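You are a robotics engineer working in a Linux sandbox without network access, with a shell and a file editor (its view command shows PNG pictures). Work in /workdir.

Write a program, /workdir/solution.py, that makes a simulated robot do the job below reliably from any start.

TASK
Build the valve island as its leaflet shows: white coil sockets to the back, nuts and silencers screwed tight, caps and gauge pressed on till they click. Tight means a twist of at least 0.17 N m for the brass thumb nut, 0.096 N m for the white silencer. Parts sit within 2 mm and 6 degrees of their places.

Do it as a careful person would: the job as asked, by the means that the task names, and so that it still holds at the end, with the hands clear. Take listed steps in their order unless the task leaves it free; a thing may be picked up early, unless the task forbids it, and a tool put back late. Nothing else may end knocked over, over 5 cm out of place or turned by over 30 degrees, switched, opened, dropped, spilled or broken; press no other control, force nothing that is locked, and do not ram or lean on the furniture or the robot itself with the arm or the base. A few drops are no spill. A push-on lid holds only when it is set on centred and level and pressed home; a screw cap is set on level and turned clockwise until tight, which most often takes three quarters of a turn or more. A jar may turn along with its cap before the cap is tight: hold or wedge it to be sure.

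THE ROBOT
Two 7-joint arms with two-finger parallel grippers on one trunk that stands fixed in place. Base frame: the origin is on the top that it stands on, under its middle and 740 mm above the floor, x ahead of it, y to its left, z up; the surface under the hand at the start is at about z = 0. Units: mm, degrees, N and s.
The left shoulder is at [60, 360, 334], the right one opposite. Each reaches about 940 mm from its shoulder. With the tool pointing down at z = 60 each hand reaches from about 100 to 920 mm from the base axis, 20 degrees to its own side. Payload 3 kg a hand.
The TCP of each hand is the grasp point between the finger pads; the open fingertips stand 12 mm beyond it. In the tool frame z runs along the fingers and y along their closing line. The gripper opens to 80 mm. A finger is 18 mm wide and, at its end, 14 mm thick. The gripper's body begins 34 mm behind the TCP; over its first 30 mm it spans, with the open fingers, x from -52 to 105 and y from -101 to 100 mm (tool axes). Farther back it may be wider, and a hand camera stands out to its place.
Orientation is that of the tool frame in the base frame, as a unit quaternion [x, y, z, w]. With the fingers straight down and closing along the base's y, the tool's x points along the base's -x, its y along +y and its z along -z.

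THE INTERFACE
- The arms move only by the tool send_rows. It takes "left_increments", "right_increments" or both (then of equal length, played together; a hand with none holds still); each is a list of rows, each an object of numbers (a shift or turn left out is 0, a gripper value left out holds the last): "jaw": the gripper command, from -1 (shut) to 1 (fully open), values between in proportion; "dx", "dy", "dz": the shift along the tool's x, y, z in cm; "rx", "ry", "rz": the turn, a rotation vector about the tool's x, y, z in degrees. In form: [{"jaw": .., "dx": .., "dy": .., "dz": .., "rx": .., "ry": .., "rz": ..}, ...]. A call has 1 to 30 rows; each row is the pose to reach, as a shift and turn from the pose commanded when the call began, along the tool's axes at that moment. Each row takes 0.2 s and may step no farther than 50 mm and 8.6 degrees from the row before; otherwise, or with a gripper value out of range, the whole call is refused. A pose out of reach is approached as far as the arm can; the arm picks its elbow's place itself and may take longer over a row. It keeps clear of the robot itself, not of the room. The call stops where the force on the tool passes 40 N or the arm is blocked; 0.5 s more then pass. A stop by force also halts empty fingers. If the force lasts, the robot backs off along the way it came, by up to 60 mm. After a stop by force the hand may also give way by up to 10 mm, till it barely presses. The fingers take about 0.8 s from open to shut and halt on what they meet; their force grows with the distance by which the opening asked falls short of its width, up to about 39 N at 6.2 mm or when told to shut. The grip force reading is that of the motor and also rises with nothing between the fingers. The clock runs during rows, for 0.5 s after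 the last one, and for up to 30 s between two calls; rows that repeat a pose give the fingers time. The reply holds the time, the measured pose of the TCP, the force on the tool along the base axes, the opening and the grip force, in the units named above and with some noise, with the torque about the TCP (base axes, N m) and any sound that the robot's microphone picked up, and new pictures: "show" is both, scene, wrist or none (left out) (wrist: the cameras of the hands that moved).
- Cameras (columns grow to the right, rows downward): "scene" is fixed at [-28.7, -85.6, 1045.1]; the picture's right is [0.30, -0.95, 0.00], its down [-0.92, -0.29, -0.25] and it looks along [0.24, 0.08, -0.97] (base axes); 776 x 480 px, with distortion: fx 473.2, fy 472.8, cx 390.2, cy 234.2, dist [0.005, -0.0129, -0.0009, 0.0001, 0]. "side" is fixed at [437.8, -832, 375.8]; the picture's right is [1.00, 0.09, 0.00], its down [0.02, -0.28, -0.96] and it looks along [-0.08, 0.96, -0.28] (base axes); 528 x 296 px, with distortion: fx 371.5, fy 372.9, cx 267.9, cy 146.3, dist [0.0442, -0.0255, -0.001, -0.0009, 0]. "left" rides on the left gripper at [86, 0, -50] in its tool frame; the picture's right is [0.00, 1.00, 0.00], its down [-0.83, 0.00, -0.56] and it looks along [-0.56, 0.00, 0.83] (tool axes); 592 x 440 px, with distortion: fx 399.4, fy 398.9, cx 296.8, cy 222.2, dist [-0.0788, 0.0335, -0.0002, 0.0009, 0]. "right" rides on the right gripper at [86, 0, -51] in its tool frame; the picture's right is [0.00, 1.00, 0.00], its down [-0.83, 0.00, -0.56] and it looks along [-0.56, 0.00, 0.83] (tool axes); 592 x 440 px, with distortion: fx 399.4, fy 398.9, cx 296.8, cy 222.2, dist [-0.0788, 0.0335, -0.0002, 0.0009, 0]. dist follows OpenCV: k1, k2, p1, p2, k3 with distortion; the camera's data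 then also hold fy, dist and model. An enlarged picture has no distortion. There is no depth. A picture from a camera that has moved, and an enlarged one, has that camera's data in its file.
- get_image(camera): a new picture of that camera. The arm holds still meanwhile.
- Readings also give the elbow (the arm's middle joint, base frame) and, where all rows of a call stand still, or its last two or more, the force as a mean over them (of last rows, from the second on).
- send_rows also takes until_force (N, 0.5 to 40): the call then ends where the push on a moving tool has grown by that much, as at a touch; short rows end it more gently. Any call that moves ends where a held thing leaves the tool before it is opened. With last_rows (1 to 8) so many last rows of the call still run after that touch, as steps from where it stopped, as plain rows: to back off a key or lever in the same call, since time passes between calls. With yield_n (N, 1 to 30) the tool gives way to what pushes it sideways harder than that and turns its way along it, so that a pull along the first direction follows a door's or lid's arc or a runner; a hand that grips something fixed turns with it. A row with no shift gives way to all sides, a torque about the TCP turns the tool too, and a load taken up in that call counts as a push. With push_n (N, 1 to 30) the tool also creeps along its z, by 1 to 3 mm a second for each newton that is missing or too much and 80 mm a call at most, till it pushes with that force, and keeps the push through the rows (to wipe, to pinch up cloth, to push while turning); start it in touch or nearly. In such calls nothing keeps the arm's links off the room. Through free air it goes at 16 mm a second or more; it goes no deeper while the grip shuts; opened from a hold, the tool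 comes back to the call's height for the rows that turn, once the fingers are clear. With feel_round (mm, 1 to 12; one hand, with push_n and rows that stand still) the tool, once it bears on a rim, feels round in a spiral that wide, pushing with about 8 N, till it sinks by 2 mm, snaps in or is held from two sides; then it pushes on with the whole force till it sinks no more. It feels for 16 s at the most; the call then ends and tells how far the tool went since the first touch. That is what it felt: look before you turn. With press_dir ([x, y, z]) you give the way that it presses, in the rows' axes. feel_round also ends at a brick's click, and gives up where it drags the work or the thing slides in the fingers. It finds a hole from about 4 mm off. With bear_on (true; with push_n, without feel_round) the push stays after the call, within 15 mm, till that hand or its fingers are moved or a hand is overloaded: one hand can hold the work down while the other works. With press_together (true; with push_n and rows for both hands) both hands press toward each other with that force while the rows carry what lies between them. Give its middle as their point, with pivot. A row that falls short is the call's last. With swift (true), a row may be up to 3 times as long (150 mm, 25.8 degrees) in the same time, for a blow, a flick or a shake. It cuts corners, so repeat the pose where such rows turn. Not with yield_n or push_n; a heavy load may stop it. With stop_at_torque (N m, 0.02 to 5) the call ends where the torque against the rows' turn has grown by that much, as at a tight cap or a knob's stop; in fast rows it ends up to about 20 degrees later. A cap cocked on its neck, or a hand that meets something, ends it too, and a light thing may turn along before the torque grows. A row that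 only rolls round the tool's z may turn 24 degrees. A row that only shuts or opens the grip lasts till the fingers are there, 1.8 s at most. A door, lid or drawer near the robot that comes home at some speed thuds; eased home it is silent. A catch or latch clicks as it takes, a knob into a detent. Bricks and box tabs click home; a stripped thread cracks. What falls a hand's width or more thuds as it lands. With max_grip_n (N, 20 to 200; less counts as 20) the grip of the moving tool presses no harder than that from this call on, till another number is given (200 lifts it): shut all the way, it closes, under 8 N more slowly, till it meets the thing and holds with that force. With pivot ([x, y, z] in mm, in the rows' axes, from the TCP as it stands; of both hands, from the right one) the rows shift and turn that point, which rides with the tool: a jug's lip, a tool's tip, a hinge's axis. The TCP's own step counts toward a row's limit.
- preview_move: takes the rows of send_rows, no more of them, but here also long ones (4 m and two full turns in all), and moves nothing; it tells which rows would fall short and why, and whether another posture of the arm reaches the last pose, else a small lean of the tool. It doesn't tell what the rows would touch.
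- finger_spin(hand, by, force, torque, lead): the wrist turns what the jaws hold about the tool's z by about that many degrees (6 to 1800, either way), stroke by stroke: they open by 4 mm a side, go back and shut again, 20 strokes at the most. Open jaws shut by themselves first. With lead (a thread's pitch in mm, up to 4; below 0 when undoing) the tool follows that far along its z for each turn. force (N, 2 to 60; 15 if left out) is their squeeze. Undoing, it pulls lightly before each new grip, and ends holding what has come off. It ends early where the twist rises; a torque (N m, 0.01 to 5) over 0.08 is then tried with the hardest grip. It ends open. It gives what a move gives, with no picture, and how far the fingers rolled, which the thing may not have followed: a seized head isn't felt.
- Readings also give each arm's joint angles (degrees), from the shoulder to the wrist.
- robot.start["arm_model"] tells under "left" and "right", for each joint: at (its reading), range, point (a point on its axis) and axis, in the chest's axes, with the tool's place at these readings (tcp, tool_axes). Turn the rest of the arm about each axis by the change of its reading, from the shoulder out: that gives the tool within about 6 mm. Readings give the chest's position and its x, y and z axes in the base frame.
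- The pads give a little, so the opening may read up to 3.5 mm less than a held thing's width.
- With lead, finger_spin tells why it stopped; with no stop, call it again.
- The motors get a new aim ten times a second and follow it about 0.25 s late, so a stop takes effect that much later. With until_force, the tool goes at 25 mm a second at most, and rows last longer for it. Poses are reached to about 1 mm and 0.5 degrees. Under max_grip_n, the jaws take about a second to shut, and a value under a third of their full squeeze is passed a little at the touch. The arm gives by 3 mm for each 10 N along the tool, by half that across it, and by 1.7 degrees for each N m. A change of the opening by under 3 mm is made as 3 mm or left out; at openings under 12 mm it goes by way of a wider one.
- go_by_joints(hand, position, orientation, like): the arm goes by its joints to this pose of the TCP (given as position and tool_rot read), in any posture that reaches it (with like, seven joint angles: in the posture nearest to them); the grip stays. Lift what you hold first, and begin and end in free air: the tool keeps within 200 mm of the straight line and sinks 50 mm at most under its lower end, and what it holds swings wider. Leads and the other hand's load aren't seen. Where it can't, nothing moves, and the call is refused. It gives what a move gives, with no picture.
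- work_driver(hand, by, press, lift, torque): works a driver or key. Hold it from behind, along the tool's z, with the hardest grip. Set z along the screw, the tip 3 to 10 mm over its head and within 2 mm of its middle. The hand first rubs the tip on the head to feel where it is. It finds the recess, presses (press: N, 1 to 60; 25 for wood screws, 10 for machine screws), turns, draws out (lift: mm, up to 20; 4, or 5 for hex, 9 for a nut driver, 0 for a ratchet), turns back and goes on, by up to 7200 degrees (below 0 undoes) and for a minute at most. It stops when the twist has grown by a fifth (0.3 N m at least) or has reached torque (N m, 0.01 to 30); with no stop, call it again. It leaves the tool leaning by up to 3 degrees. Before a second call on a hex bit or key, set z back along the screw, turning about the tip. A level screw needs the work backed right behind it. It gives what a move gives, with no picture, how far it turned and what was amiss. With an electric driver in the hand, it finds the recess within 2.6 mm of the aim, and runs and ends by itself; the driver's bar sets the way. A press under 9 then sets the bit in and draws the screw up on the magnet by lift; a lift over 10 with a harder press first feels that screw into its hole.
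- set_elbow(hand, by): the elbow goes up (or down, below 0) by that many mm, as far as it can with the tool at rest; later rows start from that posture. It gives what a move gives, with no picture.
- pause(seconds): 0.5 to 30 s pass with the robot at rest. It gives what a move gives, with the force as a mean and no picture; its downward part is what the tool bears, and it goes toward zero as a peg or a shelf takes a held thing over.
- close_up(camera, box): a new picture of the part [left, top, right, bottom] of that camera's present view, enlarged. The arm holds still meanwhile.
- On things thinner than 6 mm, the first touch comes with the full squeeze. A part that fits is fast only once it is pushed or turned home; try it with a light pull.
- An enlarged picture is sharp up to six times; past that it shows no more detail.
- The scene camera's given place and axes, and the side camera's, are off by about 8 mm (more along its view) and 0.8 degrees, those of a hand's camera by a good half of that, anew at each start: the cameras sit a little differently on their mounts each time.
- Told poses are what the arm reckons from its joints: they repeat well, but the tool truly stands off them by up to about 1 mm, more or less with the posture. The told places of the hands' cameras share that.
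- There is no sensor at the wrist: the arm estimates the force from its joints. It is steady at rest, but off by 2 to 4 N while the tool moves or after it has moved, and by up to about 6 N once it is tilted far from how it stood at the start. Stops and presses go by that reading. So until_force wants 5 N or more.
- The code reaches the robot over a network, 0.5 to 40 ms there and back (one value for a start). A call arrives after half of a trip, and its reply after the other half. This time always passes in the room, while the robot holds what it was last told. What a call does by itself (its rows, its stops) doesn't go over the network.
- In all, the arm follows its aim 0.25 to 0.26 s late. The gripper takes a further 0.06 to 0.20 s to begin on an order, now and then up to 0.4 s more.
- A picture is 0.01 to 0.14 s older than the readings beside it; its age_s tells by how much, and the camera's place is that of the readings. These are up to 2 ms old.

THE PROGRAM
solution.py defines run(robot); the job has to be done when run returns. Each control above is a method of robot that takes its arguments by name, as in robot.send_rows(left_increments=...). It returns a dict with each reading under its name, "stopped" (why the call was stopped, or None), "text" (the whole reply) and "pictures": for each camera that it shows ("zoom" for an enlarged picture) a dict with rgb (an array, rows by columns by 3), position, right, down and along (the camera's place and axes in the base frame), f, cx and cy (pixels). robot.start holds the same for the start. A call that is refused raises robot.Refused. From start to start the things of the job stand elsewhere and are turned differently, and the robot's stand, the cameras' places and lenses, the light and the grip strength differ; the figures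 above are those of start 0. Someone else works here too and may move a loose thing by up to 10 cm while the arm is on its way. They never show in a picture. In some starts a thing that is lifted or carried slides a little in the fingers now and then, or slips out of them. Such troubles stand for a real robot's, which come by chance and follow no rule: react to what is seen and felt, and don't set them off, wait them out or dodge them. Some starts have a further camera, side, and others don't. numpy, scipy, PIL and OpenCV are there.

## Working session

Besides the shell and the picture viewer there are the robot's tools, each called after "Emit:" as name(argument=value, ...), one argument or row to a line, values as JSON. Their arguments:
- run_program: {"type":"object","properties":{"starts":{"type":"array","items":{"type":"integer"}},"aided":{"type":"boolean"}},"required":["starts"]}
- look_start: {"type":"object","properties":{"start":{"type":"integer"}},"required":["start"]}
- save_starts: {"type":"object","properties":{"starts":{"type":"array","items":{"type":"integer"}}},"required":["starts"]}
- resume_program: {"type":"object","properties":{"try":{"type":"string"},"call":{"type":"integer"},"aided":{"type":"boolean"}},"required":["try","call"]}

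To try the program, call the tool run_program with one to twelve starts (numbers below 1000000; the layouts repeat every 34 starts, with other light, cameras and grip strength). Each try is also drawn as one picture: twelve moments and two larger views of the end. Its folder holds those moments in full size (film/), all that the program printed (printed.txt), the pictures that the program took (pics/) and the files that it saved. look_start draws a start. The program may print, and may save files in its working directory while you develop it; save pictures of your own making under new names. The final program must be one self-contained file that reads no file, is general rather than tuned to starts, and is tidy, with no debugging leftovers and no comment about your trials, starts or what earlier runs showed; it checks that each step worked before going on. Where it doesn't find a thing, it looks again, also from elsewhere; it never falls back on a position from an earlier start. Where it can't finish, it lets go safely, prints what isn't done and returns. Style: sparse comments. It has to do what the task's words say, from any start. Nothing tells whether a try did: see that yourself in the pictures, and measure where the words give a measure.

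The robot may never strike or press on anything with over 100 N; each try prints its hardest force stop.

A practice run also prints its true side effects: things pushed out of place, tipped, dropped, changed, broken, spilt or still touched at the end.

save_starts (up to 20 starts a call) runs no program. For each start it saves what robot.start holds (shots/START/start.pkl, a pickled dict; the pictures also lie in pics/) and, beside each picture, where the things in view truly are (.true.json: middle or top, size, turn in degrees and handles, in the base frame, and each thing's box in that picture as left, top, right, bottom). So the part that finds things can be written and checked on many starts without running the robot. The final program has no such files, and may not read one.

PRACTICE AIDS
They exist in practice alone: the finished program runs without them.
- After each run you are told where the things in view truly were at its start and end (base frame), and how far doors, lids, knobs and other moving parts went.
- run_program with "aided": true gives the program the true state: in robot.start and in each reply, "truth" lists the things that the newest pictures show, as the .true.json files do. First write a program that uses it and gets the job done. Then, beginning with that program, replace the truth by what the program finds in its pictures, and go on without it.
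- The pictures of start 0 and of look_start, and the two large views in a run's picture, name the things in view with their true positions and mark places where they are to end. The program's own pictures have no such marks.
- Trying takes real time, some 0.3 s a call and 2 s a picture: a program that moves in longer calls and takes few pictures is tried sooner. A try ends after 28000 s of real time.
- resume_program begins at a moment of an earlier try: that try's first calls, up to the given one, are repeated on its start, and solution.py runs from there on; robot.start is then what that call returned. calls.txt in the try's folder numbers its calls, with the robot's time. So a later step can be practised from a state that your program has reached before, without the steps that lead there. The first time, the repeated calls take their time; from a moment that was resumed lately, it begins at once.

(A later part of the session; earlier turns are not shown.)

View /workdir/tmp/a.png

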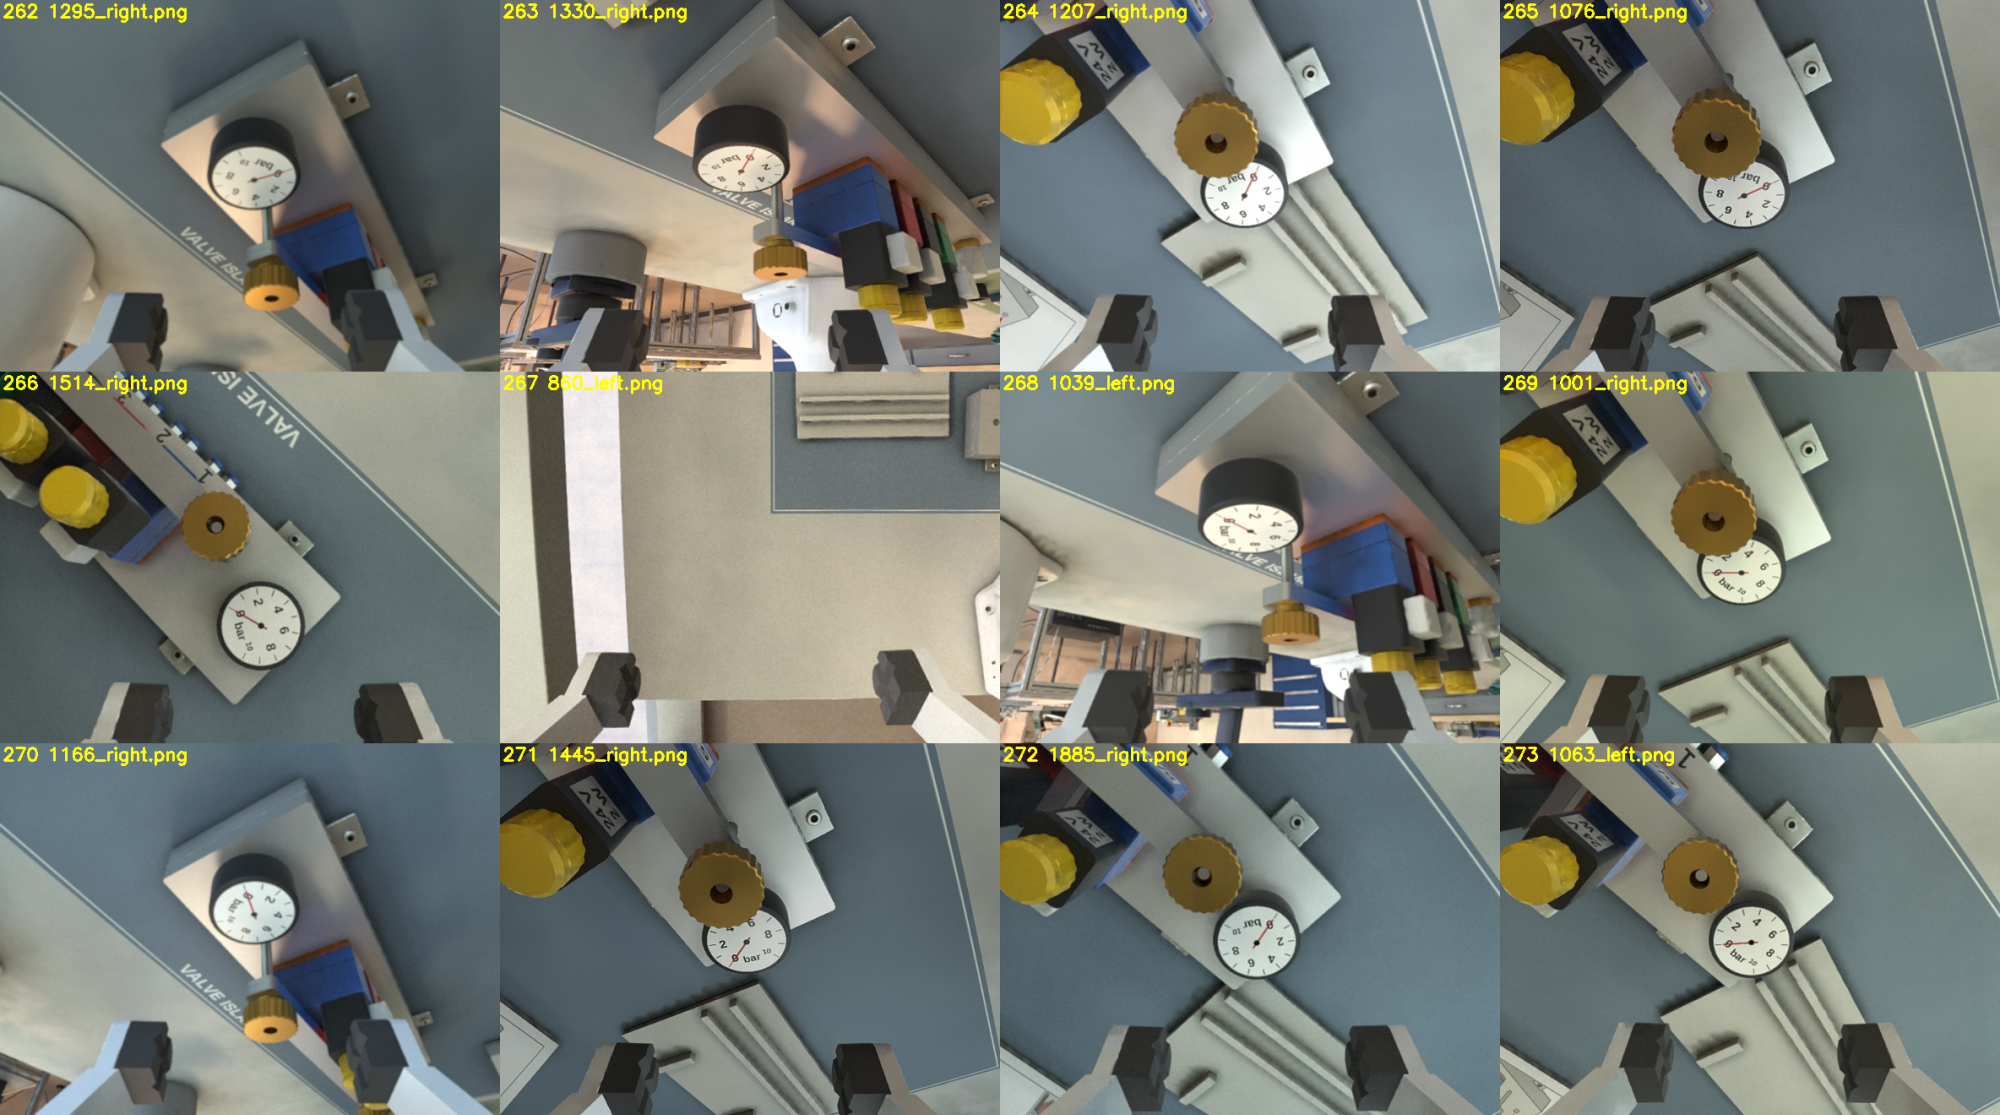

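View /workdir/tmp/b.png

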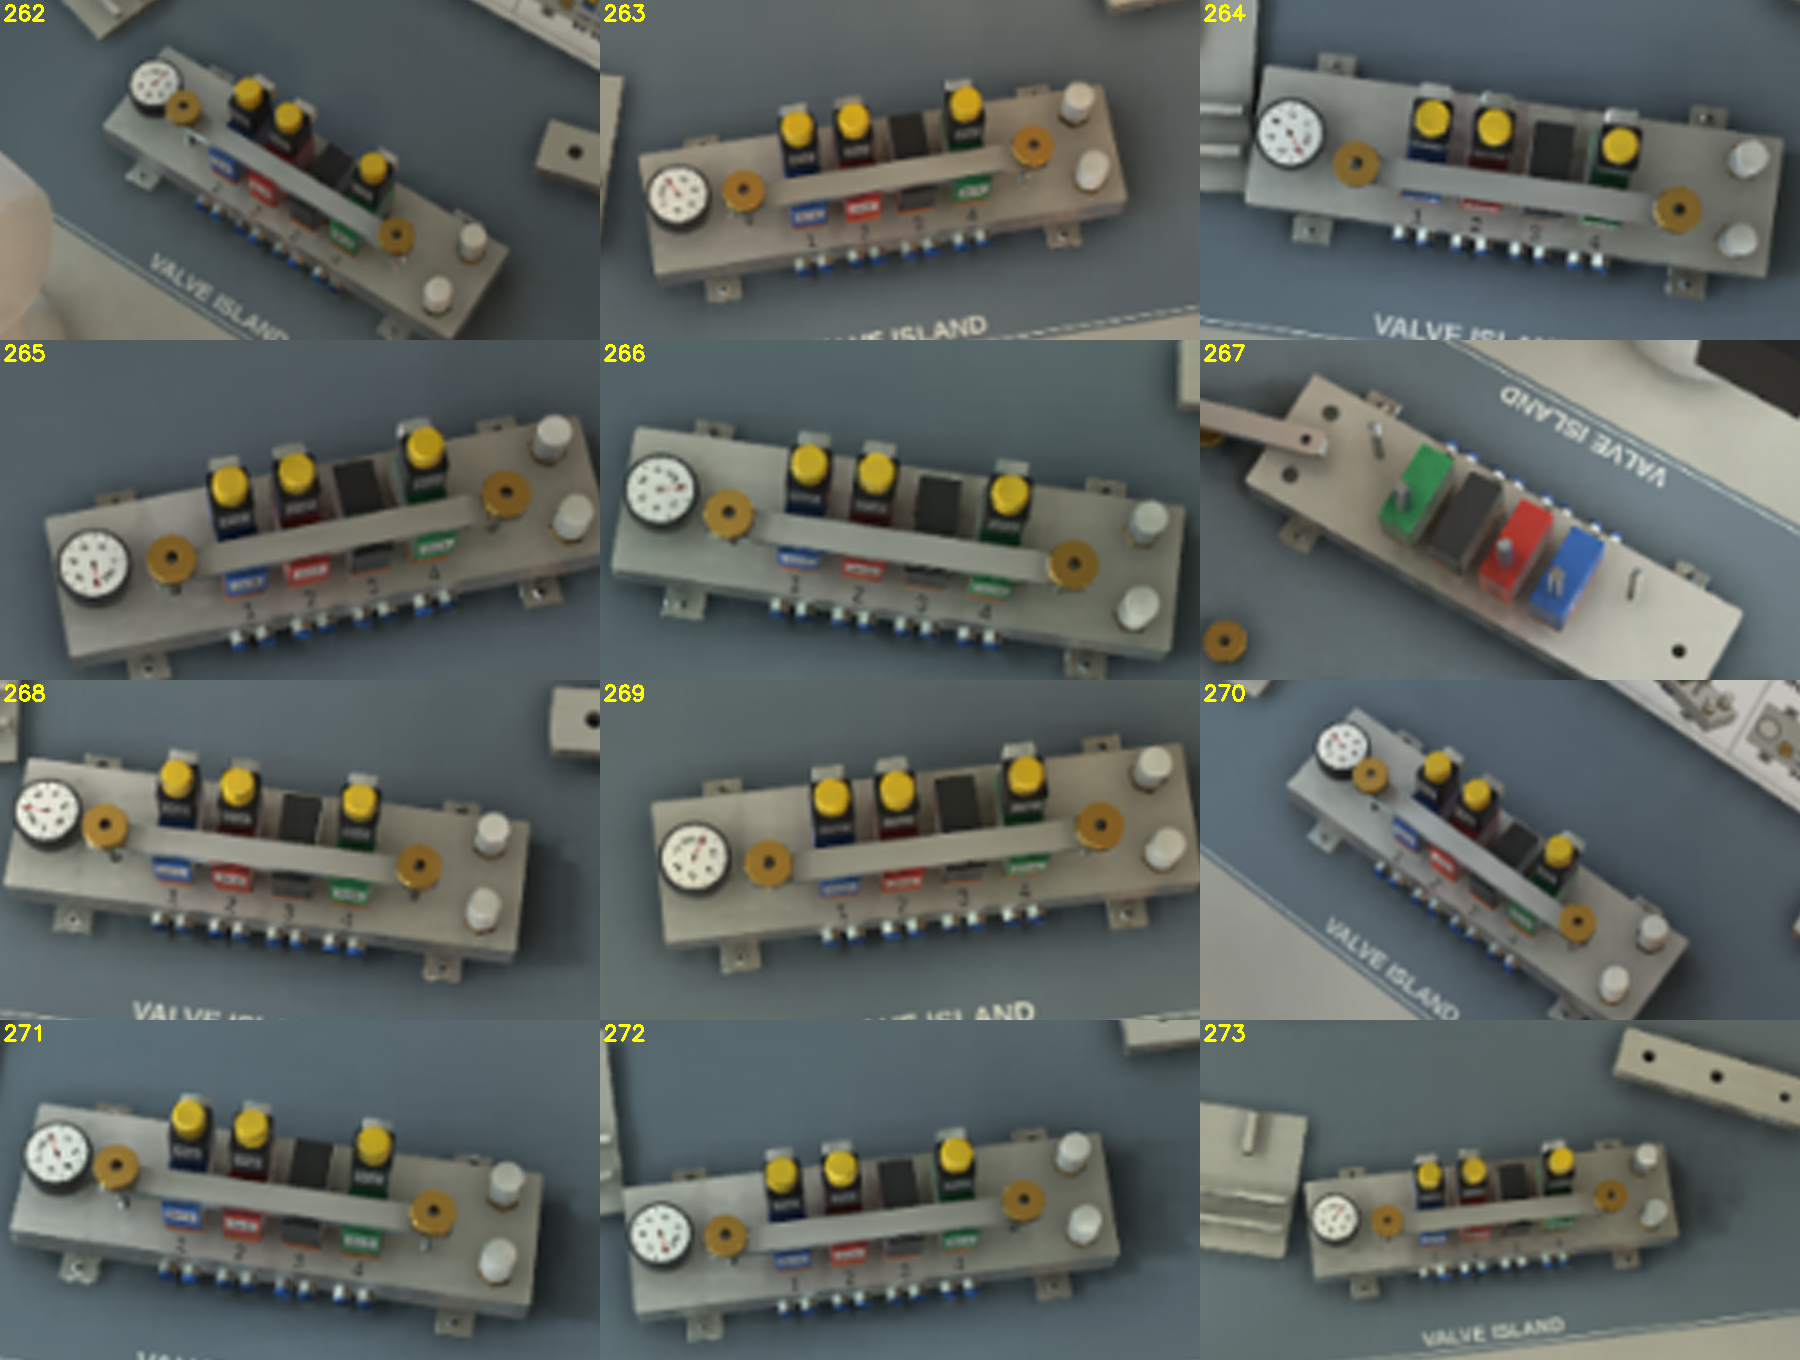

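```bash
cd /workdir; for s in 262 263 264 265 266 267 268 269 270 271 272 273; do echo "== $s"; grep -iE "slip|drop|thud|met |stopp|not done|missed|did not|didn't|moved|again|force|no .* found" runs/019_start$s/printed.txt | cut -c1-170 | head -20; done
```

```text
== 262
nut: the hand met something at the nut
== 263
green valve: the green valve slipped out of the fingers
cap: the hand met something at the cap
== 264
== 265
== 266
silencer: the arm was stopped on its way
Putting the silencer down: the silencer slipped out of the fingers
gauge: the hand met something at the gauge
== 267
block: the block slipped out of the fingers
bar: the bar slipped out of the fingers
No bar was found.
Not done: bar, nut, nut, nut, coil, coil, coil, cap, cap, cap, silencer, silencer, gauge
== 268
== 269
== 270
== 271
green valve: the hand met something at the green valve
== 272
nut: the nut could not be turned (the force on the tool passed its limit at 40 N (the readings are from after the stop); the commanded pose is now the measured one)
== 273
```

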